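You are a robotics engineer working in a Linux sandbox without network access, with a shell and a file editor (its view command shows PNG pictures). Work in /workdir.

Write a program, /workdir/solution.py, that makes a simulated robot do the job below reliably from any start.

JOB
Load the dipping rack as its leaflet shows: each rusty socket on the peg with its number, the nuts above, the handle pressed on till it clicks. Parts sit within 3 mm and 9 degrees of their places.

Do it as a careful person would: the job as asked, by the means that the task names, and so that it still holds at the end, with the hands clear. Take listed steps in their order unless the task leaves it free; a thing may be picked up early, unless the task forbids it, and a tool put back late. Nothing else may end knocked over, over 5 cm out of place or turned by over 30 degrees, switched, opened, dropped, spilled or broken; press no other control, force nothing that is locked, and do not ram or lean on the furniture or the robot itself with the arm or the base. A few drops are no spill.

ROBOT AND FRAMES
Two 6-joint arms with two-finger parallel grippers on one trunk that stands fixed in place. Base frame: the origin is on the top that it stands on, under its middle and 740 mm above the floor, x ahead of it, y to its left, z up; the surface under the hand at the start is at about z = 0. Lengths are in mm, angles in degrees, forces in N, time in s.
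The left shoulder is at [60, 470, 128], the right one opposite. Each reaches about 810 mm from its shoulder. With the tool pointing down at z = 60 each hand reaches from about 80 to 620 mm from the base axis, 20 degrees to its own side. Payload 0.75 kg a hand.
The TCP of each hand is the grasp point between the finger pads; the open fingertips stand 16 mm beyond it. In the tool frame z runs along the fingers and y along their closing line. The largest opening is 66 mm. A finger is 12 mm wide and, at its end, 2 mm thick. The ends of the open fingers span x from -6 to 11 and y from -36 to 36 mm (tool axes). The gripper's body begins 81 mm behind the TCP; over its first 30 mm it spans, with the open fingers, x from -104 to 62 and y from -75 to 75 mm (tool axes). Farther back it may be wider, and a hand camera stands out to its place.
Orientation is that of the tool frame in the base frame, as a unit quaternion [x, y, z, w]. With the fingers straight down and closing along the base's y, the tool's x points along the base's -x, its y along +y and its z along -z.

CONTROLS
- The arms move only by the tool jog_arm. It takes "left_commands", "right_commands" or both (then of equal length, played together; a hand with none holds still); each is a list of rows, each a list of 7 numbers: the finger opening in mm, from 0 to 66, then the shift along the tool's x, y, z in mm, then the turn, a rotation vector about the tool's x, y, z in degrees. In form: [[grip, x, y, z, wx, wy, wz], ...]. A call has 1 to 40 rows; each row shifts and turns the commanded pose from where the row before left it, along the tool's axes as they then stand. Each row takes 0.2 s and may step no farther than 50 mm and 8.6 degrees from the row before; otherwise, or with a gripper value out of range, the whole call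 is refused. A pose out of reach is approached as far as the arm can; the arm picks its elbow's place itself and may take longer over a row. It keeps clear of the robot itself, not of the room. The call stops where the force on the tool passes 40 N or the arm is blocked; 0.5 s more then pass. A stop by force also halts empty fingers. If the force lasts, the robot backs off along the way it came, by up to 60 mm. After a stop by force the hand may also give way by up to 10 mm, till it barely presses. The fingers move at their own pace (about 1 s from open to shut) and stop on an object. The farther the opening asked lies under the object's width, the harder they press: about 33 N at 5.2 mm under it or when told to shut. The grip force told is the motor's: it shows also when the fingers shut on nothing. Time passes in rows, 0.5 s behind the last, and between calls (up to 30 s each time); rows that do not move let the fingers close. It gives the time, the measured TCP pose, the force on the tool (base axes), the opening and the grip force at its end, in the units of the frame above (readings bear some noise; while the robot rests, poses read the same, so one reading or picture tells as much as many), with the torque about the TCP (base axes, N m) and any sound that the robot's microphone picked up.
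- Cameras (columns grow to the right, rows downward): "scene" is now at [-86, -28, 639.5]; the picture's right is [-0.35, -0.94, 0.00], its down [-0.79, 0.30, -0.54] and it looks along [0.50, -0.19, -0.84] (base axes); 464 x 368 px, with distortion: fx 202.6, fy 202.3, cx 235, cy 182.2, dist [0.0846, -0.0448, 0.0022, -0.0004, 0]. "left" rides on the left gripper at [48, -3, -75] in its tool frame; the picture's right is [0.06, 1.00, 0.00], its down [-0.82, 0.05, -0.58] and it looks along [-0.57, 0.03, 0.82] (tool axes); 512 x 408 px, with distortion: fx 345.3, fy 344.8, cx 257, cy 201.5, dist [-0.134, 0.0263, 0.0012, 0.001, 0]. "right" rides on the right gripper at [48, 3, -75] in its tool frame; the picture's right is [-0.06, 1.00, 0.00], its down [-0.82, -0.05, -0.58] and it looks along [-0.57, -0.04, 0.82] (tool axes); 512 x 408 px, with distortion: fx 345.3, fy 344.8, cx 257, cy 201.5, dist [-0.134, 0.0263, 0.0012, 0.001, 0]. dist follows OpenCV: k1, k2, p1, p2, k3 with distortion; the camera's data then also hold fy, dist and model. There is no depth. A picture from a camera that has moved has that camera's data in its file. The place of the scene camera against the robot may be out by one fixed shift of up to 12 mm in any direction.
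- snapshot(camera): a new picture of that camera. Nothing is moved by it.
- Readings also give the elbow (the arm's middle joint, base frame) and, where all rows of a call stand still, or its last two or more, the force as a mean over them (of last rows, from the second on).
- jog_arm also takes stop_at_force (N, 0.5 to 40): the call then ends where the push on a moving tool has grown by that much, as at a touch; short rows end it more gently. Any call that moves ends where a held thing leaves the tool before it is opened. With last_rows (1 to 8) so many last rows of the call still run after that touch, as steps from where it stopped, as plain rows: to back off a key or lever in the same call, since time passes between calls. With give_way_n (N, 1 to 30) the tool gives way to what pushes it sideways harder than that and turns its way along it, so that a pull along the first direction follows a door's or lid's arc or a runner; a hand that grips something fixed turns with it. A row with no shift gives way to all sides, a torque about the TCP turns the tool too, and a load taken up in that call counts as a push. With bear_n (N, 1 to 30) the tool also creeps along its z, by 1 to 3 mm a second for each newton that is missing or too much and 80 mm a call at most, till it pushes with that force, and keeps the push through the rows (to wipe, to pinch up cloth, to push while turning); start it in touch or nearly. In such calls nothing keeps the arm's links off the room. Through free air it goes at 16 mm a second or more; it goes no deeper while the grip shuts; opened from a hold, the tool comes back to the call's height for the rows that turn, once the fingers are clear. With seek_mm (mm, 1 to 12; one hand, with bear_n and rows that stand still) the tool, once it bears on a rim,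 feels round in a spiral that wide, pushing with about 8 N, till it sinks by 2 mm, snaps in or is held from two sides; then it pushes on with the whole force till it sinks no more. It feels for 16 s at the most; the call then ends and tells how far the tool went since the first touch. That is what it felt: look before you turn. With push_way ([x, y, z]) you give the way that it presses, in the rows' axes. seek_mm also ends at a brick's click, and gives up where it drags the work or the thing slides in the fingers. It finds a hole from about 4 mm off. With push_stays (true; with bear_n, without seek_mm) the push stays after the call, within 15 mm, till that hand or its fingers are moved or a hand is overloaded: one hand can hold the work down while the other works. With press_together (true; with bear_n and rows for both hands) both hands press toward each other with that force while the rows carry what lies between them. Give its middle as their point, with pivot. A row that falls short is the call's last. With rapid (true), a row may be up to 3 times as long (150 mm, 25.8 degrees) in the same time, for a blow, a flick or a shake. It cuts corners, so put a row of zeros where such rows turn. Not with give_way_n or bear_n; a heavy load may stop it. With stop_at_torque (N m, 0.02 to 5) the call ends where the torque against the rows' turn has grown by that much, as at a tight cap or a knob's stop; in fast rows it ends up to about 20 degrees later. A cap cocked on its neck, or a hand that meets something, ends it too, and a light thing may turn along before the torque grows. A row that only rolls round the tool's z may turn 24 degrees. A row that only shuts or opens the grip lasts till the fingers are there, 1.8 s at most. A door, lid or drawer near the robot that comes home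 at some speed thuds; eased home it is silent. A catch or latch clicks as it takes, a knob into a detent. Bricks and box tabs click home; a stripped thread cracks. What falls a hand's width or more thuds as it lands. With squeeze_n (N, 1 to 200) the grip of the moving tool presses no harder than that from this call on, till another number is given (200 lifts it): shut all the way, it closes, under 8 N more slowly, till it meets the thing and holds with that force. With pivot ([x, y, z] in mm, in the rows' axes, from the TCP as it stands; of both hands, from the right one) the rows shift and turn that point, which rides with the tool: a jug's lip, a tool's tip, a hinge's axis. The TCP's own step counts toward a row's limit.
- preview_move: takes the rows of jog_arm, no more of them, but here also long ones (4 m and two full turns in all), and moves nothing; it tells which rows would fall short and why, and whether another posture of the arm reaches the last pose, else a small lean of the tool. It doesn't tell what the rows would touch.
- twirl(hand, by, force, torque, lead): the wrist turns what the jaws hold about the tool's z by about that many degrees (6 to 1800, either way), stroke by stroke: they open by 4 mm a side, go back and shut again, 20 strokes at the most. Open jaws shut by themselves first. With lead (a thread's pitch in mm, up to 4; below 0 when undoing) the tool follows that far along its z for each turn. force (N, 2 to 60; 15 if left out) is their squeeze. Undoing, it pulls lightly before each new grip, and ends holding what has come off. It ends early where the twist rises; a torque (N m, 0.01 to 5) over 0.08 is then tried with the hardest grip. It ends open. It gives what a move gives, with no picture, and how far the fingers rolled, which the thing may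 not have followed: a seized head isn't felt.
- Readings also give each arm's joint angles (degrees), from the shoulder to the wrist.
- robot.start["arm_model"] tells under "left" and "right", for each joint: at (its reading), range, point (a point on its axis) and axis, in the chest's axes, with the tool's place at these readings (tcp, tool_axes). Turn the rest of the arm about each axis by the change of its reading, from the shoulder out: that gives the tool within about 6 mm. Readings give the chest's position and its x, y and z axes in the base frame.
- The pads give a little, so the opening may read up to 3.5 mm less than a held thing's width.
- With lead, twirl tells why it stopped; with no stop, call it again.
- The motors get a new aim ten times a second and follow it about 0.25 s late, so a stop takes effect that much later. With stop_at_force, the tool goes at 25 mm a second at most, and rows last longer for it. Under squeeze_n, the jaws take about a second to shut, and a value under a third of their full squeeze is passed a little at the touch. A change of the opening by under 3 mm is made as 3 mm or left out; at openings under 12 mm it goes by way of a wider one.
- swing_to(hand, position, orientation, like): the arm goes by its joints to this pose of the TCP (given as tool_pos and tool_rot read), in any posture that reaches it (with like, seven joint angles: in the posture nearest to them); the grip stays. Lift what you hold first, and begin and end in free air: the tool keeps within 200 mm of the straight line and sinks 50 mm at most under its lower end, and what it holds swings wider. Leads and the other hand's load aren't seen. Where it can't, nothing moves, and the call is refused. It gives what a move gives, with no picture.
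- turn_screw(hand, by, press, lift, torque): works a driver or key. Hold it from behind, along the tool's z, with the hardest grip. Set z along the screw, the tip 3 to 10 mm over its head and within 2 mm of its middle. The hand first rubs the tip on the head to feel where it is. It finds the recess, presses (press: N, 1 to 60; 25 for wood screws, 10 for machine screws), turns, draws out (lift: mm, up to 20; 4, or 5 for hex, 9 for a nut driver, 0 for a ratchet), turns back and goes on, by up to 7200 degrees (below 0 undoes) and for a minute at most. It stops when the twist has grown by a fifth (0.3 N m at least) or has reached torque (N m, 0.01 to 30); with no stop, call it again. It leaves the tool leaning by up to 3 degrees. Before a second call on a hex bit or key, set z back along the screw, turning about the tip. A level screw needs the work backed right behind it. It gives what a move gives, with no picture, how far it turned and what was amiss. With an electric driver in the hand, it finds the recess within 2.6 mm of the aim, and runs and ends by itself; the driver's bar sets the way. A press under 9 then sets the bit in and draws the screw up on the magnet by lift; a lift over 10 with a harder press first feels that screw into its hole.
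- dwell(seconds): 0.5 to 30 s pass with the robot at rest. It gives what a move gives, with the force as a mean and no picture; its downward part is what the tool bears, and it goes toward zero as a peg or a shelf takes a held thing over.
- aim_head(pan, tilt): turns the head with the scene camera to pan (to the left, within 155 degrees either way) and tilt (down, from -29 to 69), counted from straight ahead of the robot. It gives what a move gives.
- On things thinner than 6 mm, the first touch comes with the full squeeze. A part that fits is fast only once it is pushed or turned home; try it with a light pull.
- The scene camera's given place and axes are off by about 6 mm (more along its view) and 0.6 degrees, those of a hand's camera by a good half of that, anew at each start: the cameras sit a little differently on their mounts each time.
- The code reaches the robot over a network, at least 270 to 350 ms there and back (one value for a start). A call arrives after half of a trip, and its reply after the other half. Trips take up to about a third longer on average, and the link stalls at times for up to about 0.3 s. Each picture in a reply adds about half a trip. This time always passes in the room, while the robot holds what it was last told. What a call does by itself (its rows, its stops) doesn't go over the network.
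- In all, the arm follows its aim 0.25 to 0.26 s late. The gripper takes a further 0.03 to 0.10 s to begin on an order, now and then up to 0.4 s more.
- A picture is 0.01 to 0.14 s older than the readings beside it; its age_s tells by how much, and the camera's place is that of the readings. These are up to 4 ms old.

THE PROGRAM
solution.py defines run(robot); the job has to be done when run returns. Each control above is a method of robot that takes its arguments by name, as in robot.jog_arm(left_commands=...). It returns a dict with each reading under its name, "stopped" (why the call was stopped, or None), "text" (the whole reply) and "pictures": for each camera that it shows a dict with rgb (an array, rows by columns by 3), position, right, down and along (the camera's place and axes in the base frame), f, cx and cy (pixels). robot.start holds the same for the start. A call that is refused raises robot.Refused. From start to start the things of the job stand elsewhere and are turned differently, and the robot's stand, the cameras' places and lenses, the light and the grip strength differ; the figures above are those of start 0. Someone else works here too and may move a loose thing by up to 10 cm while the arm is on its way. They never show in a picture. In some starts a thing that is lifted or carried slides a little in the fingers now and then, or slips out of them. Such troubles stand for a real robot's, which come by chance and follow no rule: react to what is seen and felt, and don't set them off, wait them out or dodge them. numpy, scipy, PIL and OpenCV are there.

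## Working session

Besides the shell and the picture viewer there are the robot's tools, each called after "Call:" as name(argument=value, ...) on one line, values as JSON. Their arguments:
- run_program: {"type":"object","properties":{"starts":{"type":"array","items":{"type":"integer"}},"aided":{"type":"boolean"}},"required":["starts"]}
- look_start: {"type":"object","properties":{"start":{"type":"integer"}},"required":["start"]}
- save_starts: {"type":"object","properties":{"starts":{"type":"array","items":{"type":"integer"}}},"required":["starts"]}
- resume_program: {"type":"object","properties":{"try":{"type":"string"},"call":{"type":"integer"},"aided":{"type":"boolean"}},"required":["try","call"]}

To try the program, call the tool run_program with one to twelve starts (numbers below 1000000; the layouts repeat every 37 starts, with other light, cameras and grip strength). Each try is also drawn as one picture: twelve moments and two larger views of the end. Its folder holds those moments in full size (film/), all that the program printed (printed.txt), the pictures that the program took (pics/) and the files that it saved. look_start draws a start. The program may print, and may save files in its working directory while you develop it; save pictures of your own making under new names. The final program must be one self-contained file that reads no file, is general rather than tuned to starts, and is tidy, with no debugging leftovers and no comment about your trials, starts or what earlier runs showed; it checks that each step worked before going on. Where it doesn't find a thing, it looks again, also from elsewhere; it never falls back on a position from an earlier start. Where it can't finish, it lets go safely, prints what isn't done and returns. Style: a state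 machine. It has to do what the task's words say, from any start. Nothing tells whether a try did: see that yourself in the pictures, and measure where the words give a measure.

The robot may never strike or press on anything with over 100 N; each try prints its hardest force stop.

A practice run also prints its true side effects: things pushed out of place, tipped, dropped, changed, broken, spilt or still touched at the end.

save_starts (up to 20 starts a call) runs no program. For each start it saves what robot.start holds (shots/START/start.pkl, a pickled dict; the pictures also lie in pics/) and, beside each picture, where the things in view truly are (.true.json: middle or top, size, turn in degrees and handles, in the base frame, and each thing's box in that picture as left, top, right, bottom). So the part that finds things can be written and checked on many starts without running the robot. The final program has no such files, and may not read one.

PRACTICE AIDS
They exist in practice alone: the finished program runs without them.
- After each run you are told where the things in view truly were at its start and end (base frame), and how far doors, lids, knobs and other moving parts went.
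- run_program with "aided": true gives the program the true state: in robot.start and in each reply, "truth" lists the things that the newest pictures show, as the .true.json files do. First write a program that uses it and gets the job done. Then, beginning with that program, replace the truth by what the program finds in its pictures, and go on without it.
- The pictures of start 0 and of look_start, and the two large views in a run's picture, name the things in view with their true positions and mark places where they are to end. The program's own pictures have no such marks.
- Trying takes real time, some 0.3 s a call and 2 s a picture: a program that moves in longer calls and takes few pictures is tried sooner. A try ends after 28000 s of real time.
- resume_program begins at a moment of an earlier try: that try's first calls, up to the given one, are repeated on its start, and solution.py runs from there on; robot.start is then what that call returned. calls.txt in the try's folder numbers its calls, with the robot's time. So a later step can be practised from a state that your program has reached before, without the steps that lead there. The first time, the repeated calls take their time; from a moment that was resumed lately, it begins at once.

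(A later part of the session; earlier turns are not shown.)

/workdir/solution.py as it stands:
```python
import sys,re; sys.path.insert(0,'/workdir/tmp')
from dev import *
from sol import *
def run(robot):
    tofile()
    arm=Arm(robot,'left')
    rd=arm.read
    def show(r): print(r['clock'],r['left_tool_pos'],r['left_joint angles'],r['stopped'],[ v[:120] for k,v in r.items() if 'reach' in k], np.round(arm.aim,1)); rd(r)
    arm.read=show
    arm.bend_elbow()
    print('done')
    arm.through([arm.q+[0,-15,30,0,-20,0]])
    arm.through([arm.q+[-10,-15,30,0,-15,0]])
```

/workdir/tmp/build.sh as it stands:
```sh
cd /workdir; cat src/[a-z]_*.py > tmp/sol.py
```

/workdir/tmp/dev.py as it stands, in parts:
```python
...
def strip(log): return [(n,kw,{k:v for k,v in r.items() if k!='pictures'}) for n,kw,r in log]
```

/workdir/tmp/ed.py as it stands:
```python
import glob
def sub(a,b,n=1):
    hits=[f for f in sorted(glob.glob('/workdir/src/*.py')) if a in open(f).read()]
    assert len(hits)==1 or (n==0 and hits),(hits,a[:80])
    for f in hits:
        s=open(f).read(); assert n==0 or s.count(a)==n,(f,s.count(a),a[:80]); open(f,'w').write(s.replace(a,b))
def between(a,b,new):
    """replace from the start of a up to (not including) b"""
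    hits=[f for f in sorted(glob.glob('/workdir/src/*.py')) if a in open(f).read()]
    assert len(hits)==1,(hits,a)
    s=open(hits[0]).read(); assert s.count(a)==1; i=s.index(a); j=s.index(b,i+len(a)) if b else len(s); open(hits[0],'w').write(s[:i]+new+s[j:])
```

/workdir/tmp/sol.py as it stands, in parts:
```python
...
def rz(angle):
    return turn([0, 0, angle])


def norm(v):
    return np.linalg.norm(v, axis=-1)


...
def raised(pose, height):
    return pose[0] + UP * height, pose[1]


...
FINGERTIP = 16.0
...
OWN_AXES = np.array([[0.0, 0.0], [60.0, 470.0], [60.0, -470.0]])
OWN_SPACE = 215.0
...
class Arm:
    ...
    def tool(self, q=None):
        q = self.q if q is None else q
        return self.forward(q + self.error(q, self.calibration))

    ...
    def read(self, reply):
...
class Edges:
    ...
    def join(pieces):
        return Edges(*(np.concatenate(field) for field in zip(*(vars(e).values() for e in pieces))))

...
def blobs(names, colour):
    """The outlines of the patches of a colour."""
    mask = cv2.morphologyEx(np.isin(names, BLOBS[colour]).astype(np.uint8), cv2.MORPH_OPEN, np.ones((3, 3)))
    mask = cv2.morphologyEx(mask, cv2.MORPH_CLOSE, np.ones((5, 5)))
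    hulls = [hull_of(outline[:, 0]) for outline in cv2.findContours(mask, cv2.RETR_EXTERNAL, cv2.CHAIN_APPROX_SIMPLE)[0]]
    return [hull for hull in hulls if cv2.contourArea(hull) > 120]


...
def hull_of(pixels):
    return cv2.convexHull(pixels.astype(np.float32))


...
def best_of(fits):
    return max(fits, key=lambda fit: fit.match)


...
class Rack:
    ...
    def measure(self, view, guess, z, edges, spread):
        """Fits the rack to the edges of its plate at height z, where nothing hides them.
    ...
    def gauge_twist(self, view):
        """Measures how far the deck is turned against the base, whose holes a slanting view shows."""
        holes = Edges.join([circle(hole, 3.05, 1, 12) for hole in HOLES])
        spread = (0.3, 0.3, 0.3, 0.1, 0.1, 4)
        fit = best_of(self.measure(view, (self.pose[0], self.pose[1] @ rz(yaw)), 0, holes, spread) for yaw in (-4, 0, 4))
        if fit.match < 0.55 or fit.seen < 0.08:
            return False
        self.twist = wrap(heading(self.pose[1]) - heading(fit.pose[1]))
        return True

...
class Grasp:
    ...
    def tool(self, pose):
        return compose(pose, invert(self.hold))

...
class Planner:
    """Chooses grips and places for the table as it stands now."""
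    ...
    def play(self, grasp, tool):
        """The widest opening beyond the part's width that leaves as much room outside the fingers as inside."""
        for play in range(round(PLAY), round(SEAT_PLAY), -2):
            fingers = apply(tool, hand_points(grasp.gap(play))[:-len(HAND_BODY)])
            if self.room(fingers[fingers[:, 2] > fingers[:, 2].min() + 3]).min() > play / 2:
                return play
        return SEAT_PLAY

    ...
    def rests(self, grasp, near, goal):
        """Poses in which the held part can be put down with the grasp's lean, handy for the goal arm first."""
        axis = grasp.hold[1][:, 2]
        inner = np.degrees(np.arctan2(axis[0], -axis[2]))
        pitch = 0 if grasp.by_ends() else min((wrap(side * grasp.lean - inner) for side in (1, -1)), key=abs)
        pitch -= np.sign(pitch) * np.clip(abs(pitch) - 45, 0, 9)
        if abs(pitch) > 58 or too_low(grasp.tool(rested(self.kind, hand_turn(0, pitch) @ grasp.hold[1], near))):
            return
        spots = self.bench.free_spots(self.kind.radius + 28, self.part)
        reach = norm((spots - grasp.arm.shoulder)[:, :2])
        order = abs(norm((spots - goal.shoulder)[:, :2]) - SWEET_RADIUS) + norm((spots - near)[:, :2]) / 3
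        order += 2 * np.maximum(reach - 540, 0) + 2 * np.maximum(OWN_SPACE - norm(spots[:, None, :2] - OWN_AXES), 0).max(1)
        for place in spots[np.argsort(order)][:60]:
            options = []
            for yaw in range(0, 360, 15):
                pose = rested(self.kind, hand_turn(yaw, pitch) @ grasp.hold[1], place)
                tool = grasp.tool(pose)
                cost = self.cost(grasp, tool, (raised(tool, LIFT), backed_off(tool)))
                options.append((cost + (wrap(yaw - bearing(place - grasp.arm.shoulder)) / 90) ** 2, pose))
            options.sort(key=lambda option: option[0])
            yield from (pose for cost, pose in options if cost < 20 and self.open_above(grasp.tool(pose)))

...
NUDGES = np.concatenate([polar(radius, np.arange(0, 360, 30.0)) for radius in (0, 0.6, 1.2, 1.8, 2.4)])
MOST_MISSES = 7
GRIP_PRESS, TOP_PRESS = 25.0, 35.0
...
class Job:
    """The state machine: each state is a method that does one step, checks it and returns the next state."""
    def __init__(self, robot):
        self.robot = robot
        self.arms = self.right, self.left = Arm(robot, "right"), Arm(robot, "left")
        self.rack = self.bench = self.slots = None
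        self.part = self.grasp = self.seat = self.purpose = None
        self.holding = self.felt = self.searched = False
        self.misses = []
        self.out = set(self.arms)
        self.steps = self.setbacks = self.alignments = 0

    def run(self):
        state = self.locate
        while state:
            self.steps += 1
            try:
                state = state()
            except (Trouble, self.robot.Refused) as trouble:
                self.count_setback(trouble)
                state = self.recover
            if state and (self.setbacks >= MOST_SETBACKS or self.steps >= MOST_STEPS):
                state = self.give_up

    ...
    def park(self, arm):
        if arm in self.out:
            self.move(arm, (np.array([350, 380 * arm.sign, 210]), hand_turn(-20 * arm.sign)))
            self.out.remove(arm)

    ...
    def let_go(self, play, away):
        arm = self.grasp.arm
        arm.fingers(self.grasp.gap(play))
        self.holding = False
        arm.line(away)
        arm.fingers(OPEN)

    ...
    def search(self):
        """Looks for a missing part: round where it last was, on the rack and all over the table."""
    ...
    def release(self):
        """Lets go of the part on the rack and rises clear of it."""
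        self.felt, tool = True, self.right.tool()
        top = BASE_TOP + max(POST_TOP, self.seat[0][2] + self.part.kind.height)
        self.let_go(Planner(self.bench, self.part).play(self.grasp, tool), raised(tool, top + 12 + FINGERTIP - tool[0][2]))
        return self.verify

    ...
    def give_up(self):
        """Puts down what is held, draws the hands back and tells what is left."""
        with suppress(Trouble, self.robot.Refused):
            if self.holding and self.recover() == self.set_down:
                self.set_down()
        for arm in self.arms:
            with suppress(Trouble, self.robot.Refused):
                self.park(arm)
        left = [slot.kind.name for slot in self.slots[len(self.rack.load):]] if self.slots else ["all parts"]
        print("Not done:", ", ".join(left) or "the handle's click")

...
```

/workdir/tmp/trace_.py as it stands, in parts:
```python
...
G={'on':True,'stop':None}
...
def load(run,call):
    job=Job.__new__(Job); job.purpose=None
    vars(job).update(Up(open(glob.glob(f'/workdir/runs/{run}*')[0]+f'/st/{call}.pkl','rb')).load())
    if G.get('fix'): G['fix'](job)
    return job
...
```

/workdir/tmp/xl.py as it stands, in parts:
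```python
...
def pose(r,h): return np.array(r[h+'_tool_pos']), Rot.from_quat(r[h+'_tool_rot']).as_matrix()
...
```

```bash
cd /workdir; cat tmp/rp.py | head -70; sed -n 90,130p tmp/trace_.py
```

```text
"""offline replay of a run: from rp import *; job=replay(run, upto)"""
from trace_ import *
import trace_
class End(BaseException): pass
class Replay:
    class Refused(Exception): pass
    def __init__(s,run,upto=None):
        s.dir=glob.glob(f'/workdir/runs/{run}*')[0]; s.start,s.rec=pickle.load(open(s.dir+'/log.pkl','rb')); s.i=0; s.resume=json.load(open(s.dir+'/resume.json')) if os.path.exists(s.dir+'/resume.json') else None; s.off=s.resume[1] if s.resume else 0; s.upto=upto-s.off if upto else len(s.rec)
        G['redrops']=json.load(open(s.dir+'/drops.json')) if os.path.exists(s.dir+'/drops.json') else {}
        s.files=sorted(f for f in glob.glob(s.dir+'/pics/*.png') if not os.path.basename(f).startswith('000'))
        s.files.sort(key=lambda f:int(os.path.basename(f).split('_')[0])); s.pics={}; k=0
        for i,(n,kw,r) in enumerate(s.rec):
            if isinstance(r,dict):
                for c in r.get('pictures',{}):
                    s.pics[i,c]=s.files[k] if k<len(s.files) else None; k+=1
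    def reply(s,i):
        n,kw,r=s.rec[i]
        if isinstance(r,str): raise s.Refused(r)
        r=dict(r); r['pictures']={c:dict(v,rgb=np.array(Image.open(s.pics[i,c]).convert('RGB'))) for c,v in r.get('pictures',{}).items()}
        return r
    def __getattr__(s,name):
        def f(**kw):
            if s.i>=s.upto or s.rec[s.i][0]!=name: raise End(f'end at {s.i} {name}')
            s.i+=1; return s.reply(s.i-1)
        return f
VIEWS={}
def replay(run,upto=None,quiet=True):
    R=Replay(run,upto); G['robot']=r=Rec2(R); G['on']=not quiet; G['resume']=R.resume
    if not G.get('inst'):
        install(); G['inst']=1; wrap_(Arm,'look',lambda v,a:VIEWS.__setitem__(N(),v))
    try: resumed(*R.resume) if R.resume else sol.run(r)
    except End as e: print(e)
    return G['job']
def replay_from(run,call,upto=None,quiet=True):
    """starts from the state saved at that call"""
    R=Replay(run,upto); R.i=call-R.off; G['robot']=Rec2(R); G['on']=not quiet; G['resume']=(run,call)
    if not G.get('inst'):
        install(); G['inst']=1; wrap_(Arm,'look',lambda v,a:VIEWS.__setitem__(N(),v))
    try: resumed(run,call)
    except End as e: print(e)
    return G['job']
def pics(run,calls,cols=4,sc=.5,f='/workdir/tmp/m.png'):
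    R=Replay(run); ims=[]
    for (i,c),p in R.pics.items():
        if i+1+R.off in calls:
            im=cv2.resize(np.array(Image.open(p).convert('RGB'))[::-1,::-1],(int(512*sc),int(408*sc)),interpolation=cv2.INTER_AREA if sc<1 else cv2.INTER_CUBIC); cv2.putText(im,f'{i+1+R.off}{c[0]}',(2,12),0,.45,(255,0,0),1); ims.append(im)
    cols=min(cols,len(ims)); ims+=[ims[0]*0]*(-len(ims)%cols)
    Image.fromarray(np.vstack([np.hstack(ims[i:i+cols]) for i in range(0,len(ims),cols)])).save(f)
if __name__=='__main__':
    a=sys.argv; calls=eval('['+a[2]+']') if '-' not in a[2] else range(int(a[2].split('-')[0]),int(a[2].split('-')[1])+1)
    pics(a[1],calls,int(a[3]) if len(a)>3 else 4,float(a[4]) if len(a)>4 else .5)
    wrap_(Rack,'gauge_twist',lambda r,s,v:P('  twist',r,'%.1f'%s.twist))
    wrap_(Planner,'play',lambda r,*a:P('  play',r))
    wrap_(Arm,'fingers',lambda r,a,o:o==0 and P('  gap',a.gap))
    f=sol.fit_edges
    def fe(views,shape,shade,pose,spread,*a):
        r=f(views,shape,shade,pose,spread,*a)
        if sys._getframe(1).f_code.co_name=='shows_seated':
            d=compose(invert(pose),r.pose); P('  seated m %.2f s %.2f'%(r.match,r.seen),ps(d))
        return r
    sol.fit_edges=fe
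    def snd(r,a,aims):
        if a.reply.get('heard'): P('  HEARD',a.reply['heard'])
        for k in a.reply:
            if 'leant' in k: P('  LEANT',k,a.q.round(1))
    wrap_(Arm,'send',snd)
    wrap_(sol,'fit_stray',lambda r,v,t,k,p,*x:P('  STRAY',k.name,p.round(0),len(v),'m %.2f s %.2f'%(r.match,r.seen),r.pose and ps((apply(r.pose,k.middle),r.pose[1]))))
    wrap_(Bench,'confirm',lambda r,b,p,v:r or P('  not confirmed'))
    f2=sol.best_of
    def bo(fits):
        r=f2(fits)
        if sys._getframe(1).f_code.co_name=='confirm': P('  confirm m %.2f s %.2f'%(r.match,r.seen),'d',(r.pose[0]-sys._getframe(1).f_locals['part'].pose[0]).round(1))
        return r
    sol.best_of=bo
def traced(robot,stop=None,resume=None,fix=None,drops=None):
    G['drops']=drops or {}
    G['resume']=resume; G['dumpdir']='.'; G['fix']=fix; json.dump(resume,open('resume.json','w')); tofile(); G['robot']=r=Rec2(robot); G['stop']=stop; install()
    try: resumed(*resume) if resume else sol.run(r)
    except Cap as e: print(e)
    except Exception: traceback.print_exc(file=sys.stdout)
    finally:
        st=dict(robot.start); pickle.dump((st,r.log),open('log.pkl','wb'))
        open('code.py','w').write(open(sol.__file__).read())
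```

```bash
cd /workdir; cat > tmp/b1.py <<'E'
import re,glob,pickle,numpy as np,collections
from scipy.spatial.transform import Rotation
np.set_printoptions(precision=2,suppress=True)
D=collections.defaultdict(list)
for d in sorted(glob.glob('runs/02[568]_*')+glob.glob('runs/018_*')):
    try: log=pickle.load(open(d+'/log.pkl','rb'))[1]
    except Exception: continue
    kind=None
    for l in open(d+'/out.txt'):
        m=re.match(r'\[(\d+)\] == insert (.*) t ',l)
        if m: kind=m[2]; last=None; tries=0
        m=re.match(r'\[(\d+)\]\s+creep False miss \[(.*?)\]',l)
        if m: last=np.array(m[2].split(),float)
        m=re.match(r'\[(\d+)\]\s+-> (\w+) \[(.*?)\] \[(.*)\]',l)
        if m:
            r=log[int(m[1])-1][2]
            R=Rotation.from_quat(r['right_tool_rot']).as_matrix()
            if m[2]=='carry': v=np.array(re.search(r'\[(.*?)\]',m[4])[1].split(','),float)
            else: v=np.array(m[3].split(),float)*[1,1,0]
            D[kind.split()[0]].append((d[5:],m[2]=='release',v[:2],(R.T@v)[:2],np.degrees(np.arctan2(R[1,0],R[0,0]))))
for k,L in D.items():
    ok=[x for x in L if x[1]]; no=[x for x in L if not x[1]]
    print(k,len(ok),len(no),'ok base',np.mean([x[2] for x in ok],0),np.std([x[2] for x in ok],0),'tool',np.mean([x[3] for x in ok],0),np.std([x[3] for x in ok],0), 'miss tool',np.mean([x[3] for x in no],0) if no else '')
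by=collections.defaultdict(list)
for x in D['handle']: by[x[0]].append(x)
for r,L in by.items(): print(r,'%.0f'%L[0][4],' '.join(('*' if x[1] else '')+'(%.1f,%.1f)'%tuple(x[3]) for x in L))
E
python tmp/b1.py
```

```text
tube 43 4 ok base [ 0.02 -0.02] [0.32 0.29] tool [ 0.   -0.02] [0.28 0.33] miss tool [ 0.46 -0.08]
socket 248 29 ok base [0.1  0.06] [0.32 0.33] tool [0.05 0.  ] [0.31 0.35] miss tool [-0.18  0.15]
deck 40 0 ok base [0.21 0.01] [0.53 0.36] tool [-0.14 -0.16] [0.28 0.57] miss tool 
nut 228 47 ok base [0.06 0.07] [0.53 0.5 ] tool [-0.04 -0.12] [0.45 0.57] miss tool [ 0.17 -0.32]
collar 34 0 ok base [0.33 0.22] [0.33 0.33] tool [-0.36 -0.15] [0.32 0.32] miss tool 
handle 34 47 ok base [ 0.32 -0.05] [0.36 0.81] tool [ 0.05 -0.33] [0.8  0.36] miss tool [-0.19 -0.11]
018_start0 -86 *(-1.2,-0.3)
018_start1 -88 *(-1.1,-0.0)
018_start10 -92 *(-2.5,0.3)
018_start11 -91 *(0.5,0.4)
018_start13 -86 *(0.2,-0.5)
018_start3 -89 (-0.7,0.9) (-0.9,0.6) *(-0.4,0.1)
018_start9 -90 *(-1.3,-0.8)
025_start25 -92 (-0.8,0.9) (0.7,-0.0) (-0.8,-0.5) (0.5,-0.1) *(0.7,0.2)
025_start26 -90 *(-0.3,-0.9)
025_start28 -96 *(1.0,-0.4)
025_start29 -93 *(0.1,-0.5)
025_start30 -89 (-0.9,0.1) (0.7,-0.1) (0.9,-0.4) *(0.0,-0.2)
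025_start31 -90 (-0.4,-0.8) (-0.2,-0.0) *(1.1,-0.7)
025_start32 -91 *(-0.4,-0.9)
025_start33 -94 (-0.0,0.3) (-0.4,-0.7) *(-0.9,-0.5)
025_start34 -87 (-1.3,-0.1) *(-0.4,-0.8)
025_start35 -87 *(-0.2,-0.8)
025_start36 -92 (-0.4,0.4) (-0.4,-0.0) *(1.2,-0.2)
026_start38 -87 *(0.1,-0.2)
026_start41 -89 (0.8,-0.7) (-0.7,1.0) (-0.9,-0.5) (1.3,-0.7) *(-0.4,-0.3)
026_start44 -91 (0.8,-0.5) (-1.0,0.1) (0.0,0.9) (-0.1,-0.4) *(0.5,-0.1)
026_start45 -93 *(0.3,-0.1)
026_start46 -90 (0.4,0.3) (-1.6,-0.6) *(0.2,-1.2)
028_start15 -90 *(-0.4,-0.2)
028_start47 -90 *(-0.2,-0.2)
028_start48 -92 *(-0.0,-0.2)
028_start49 -90 (0.3,-0.6) (-0.9,0.6) *(0.8,-0.4)
028_start50 -87 *(0.2,-0.1)
028_start51 -89 (-0.1,0.2) (0.1,-1.2) *(1.2,-0.7)
028_start52 -91 (0.9,-0.6) (0.8,-0.0) (-0.5,-0.4) (-1.7,0.4) (0.0,0.7) (0.9,-0.4) *(0.7,-0.1)
028_start53 -88 (-0.1,-0.9) (-0.5,0.6) (-0.4,-0.3) *(1.0,0.0)
028_start54 -89 (-1.1,-1.4) (-0.4,0.1) (0.3,-0.4) *(0.5,-0.3)
028_start55 -91 *(0.1,-0.4)
028_start56 -87 (0.7,0.0) (-0.7,-0.5) (0.0,0.1) (-0.8,1.1) (-0.1,-1.6) *(1.1,-0.0)
```

```bash
cd /workdir; sed -i 's/^MOST_MISSES = 7/MOST_MISSES = 9/' src/j_job.py; bash tmp/build.sh; cat > tmp/lint.py <<'E'
import ast,sys,collections,builtins
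src=open(sys.argv[1]).read(); t=ast.parse(src)
for i,l in enumerate(src.split('\n'),1):
    if len(l)>120: print('long',i,l.strip()[:60],len(l))
    if l!=l.rstrip(): print('trail',i)
use=collections.Counter()
for n in ast.walk(t):
    if isinstance(n,ast.Name) and isinstance(n.ctx,ast.Load): use[n.id]+=1
    if isinstance(n,ast.Attribute) and isinstance(n.ctx,ast.Load): use[n.attr]+=1
defs=set()
for n in ast.walk(t):
    if isinstance(n,(ast.FunctionDef,ast.ClassDef)):
        defs.add(n.name)
        if not use[n.name] and not n.name.startswith('__'): print('unused def',n.name)
    if isinstance(n,(ast.Import,ast.ImportFrom)):
        for a in n.names:
            defs.add(a.asname or a.name)
            if not use[a.asname or a.name]: print('unused import',a.name)
    if isinstance(n,ast.Name) and isinstance(n.ctx,ast.Store):
        defs.add(n.id)
        if not use[n.id] and n.id!='_': print('unused name',n.id,n.lineno)
    if isinstance(n,ast.Attribute) and isinstance(n.ctx,ast.Store) and not use[n.attr]: print('unused attr',n.attr,n.lineno)
    if isinstance(n,ast.arg): defs.add(n.arg)
    if isinstance(n,ast.ExceptHandler) and n.name: defs.add(n.name)
    if isinstance(n,ast.FunctionDef):
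        loads={m.id for m in ast.walk(n) if isinstance(m,ast.Name) and isinstance(m.ctx,ast.Load)}
        for m in ast.walk(n):
            if isinstance(m,ast.Name) and isinstance(m.ctx,ast.Store) and m.id not in loads and m.id!='_': print('unused local',n.name,m.id)
        for a in n.args.args:
            if a.arg not in loads and a.arg!='self': print('unused arg',n.name,a.arg)
for n in ast.walk(t):
    if isinstance(n,ast.Name) and n.id not in defs and not hasattr(builtins,n.id): print('undefined',n.id,n.lineno)
E
python tmp/lint.py tmp/sol.py; grep -n "#" tmp/sol.py | grep -v "# ----"
```

```text
long 715 hulls = [hull_of(outline[:, 0]) for outline in cv2.findConto 121
long 1041 fit = best_of(self.measure(view, (self.pose[0], self.pose[1] 121
long 1392 order += 2 * np.maximum(reach - 540, 0) + 2 * np.maximum(OWN 123
long 1860 self.let_go(Planner(self.bench, self.part).play(self.grasp,  123
```

```bash
cd /workdir; grep -h "Setback" runs/025_*/out.txt runs/028_*/out.txt runs/018_*/out.txt | sed 's/socket [0-9]*/socket/' | cut -c1-110 | sort | uniq -c | sort -rn | head -30; grep -l "rack is not" runs/0[12]*/out.txt; grep -l Traceback runs/0[12]*/out.txt; tail -5 runs/028_start51/printed.txt; ls runs/028_start51
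```

```text
     17 Setback: the socket is not where it was
     14 Setback: the rack is not where it was
     14 Setback: the left arm stopped: stopped in row 14 (left hand): the arm was blocked; the commanded pose is now t
     13 Setback: the right arm stopped: it fell short
      8 Setback: the right arm stopped: stopped in row 8 (right hand): the held thing left the tool; the commanded pos
      5 Setback: the hand did not get down to the socket
      5 Setback: the hand did not get down to the nut
      4 Setback: the socket is not to be seen
      2 Setback: the right arm stopped: stopped in row 6 (right hand): the held thing left the tool; the commanded pos
      2 Setback: the nut is not where it was
      2 Setback: the nut does not sit in its place
      2 Setback: the left arm stopped: stopped in row 8 (left hand): the held thing left the tool; the commanded pose 
      1 Setback: the tube is not where it was
      1 Setback: the socket does not sit in its place
      1 Setback: the right arm stopped: stopped in row 21 (right hand): the arm was blocked (upper arm on something ou
      1 Setback: the right arm stopped: stopped in row 20 (right hand): the held thing left the tool; the commanded po
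      1 Setback: the right arm stopped: stopped in row 18 (right hand): the force on the tool passed its limit at 40 N
      1 Setback: the right arm stopped: stopped in row 13 (right hand): the arm was blocked; the commanded pose is now
      1 Setback: the right arm stopped: stopped in row 10 (right hand): the arm was blocked (hand on something outside
      1 Setback: the right arm stopped: stopped in row 1 (right hand): the held thing left the tool; the commanded pos
      1 Setback: the left arm stopped: stopped in row 6 (left hand): the held thing left the tool; the commanded pose 
runs/025_start27/out.txt
runs/021_start16/out.txt
calls.txt
code.py
film
film.png
log.pkl
out.txt
pics
printed.txt
resume.json
solution.py
st
```

```bash
cd /workdir/tmp; cat > e2.py <<'E'
from ed import *
sub('''    hulls = [hull_of(outline[:, 0]) for outline in cv2.findContours(mask, cv2.RETR_EXTERNAL, cv2.CHAIN_APPROX_SIMPLE)[0]]
''','''    outlines = cv2.findContours(mask, cv2.RETR_EXTERNAL, cv2.CHAIN_APPROX_SIMPLE)[0]
    hulls = [hull_of(outline[:, 0]) for outline in outlines]
''')
sub('''        fit = best_of(self.measure(view, (self.pose[0], self.pose[1] @ rz(yaw)), 0, holes, spread) for yaw in (-4, 0, 4))
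''','''        guesses = [(self.pose[0], self.pose[1] @ rz(yaw)) for yaw in (-4, 0, 4)]
        fit = best_of(self.measure(view, guess, 0, holes, spread) for guess in guesses)
''')
sub('''        order += 2 * np.maximum(reach - 540, 0) + 2 * np.maximum(OWN_SPACE - norm(spots[:, None, :2] - OWN_AXES), 0).max(1)
''','''        order += 2 * np.maximum(reach - 540, 0)
        order += 2 * np.maximum(OWN_SPACE - norm(spots[:, None, :2] - OWN_AXES), 0).max(1)
''')
sub('''        self.let_go(Planner(self.bench, self.part).play(self.grasp, tool), raised(tool, top + 12 + FINGERTIP - tool[0][2]))
''','''        play = Planner(self.bench, self.part).play(self.grasp, tool)
        self.let_go(play, raised(tool, top + 12 + FINGERTIP - tool[0][2]))
''')
sub('''            except (Trouble, self.robot.Refused) as trouble:
''','''            except self.troubles as trouble:
''')
sub('''        with suppress(Trouble, self.robot.Refused):
            if self.holding and''','''        with suppress(*self.troubles):
            if self.holding and''')
sub('''            with suppress(Trouble, self.robot.Refused):
                self.park(arm)''','''            with suppress(*self.troubles):
                self.park(arm)''')
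sub('''        self.robot = robot
        self.arms = self.right''','''        self.robot = robot
        self.troubles = (Trouble, robot.Refused, ValueError, cv2.error)
        self.arms = self.right''')
E
python e2.py; bash build.sh; python lint.py sol.py; grep -n "^# ----" -B3 sol.py | grep -c "^[0-9]*-$"; python - <<'E'
import re
s=open('/workdir/tmp/sol.py').read()
print([ (m.start(),len(m[0])) for m in re.finditer(r'\n{4,}',s)], [s[m.start()-30:m.end()+20] for m in re.finditer(r'[^\n]\n\n# ---',s)], repr(s[-60:]))
E
grep -n "Pk(" trace_.py | head -2
```

```text
20
[] [] ', 420)[::(-1) ** i]]\n\n\ndef run(robot):\n    Job(robot).run()\n'
30:class Pk(pickle.Pickler):
38:    if d: os.makedirs(d+'/st',exist_ok=True); Pk(open(f'{d}/st/{N()}.pkl','wb')).dump({k:v for k,v in vars(job).items() if k!='purpose'})
```

```bash
cd /workdir/tmp; python - <<'E'
s=open('trace_.py').read()
s=s.replace("if k!='purpose'}","if k not in('purpose','troubles')}")
s=s.replace("job=Job.__new__(Job); job.purpose=None","job=Job.__new__(Job); job.purpose=None; job.troubles=(Trouble,G['robot'].Refused)")
open('trace_.py','w').write(s)
E
cp -r ../src src_033; cp sol.py ../solution.py
```

```text
(no output)
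```

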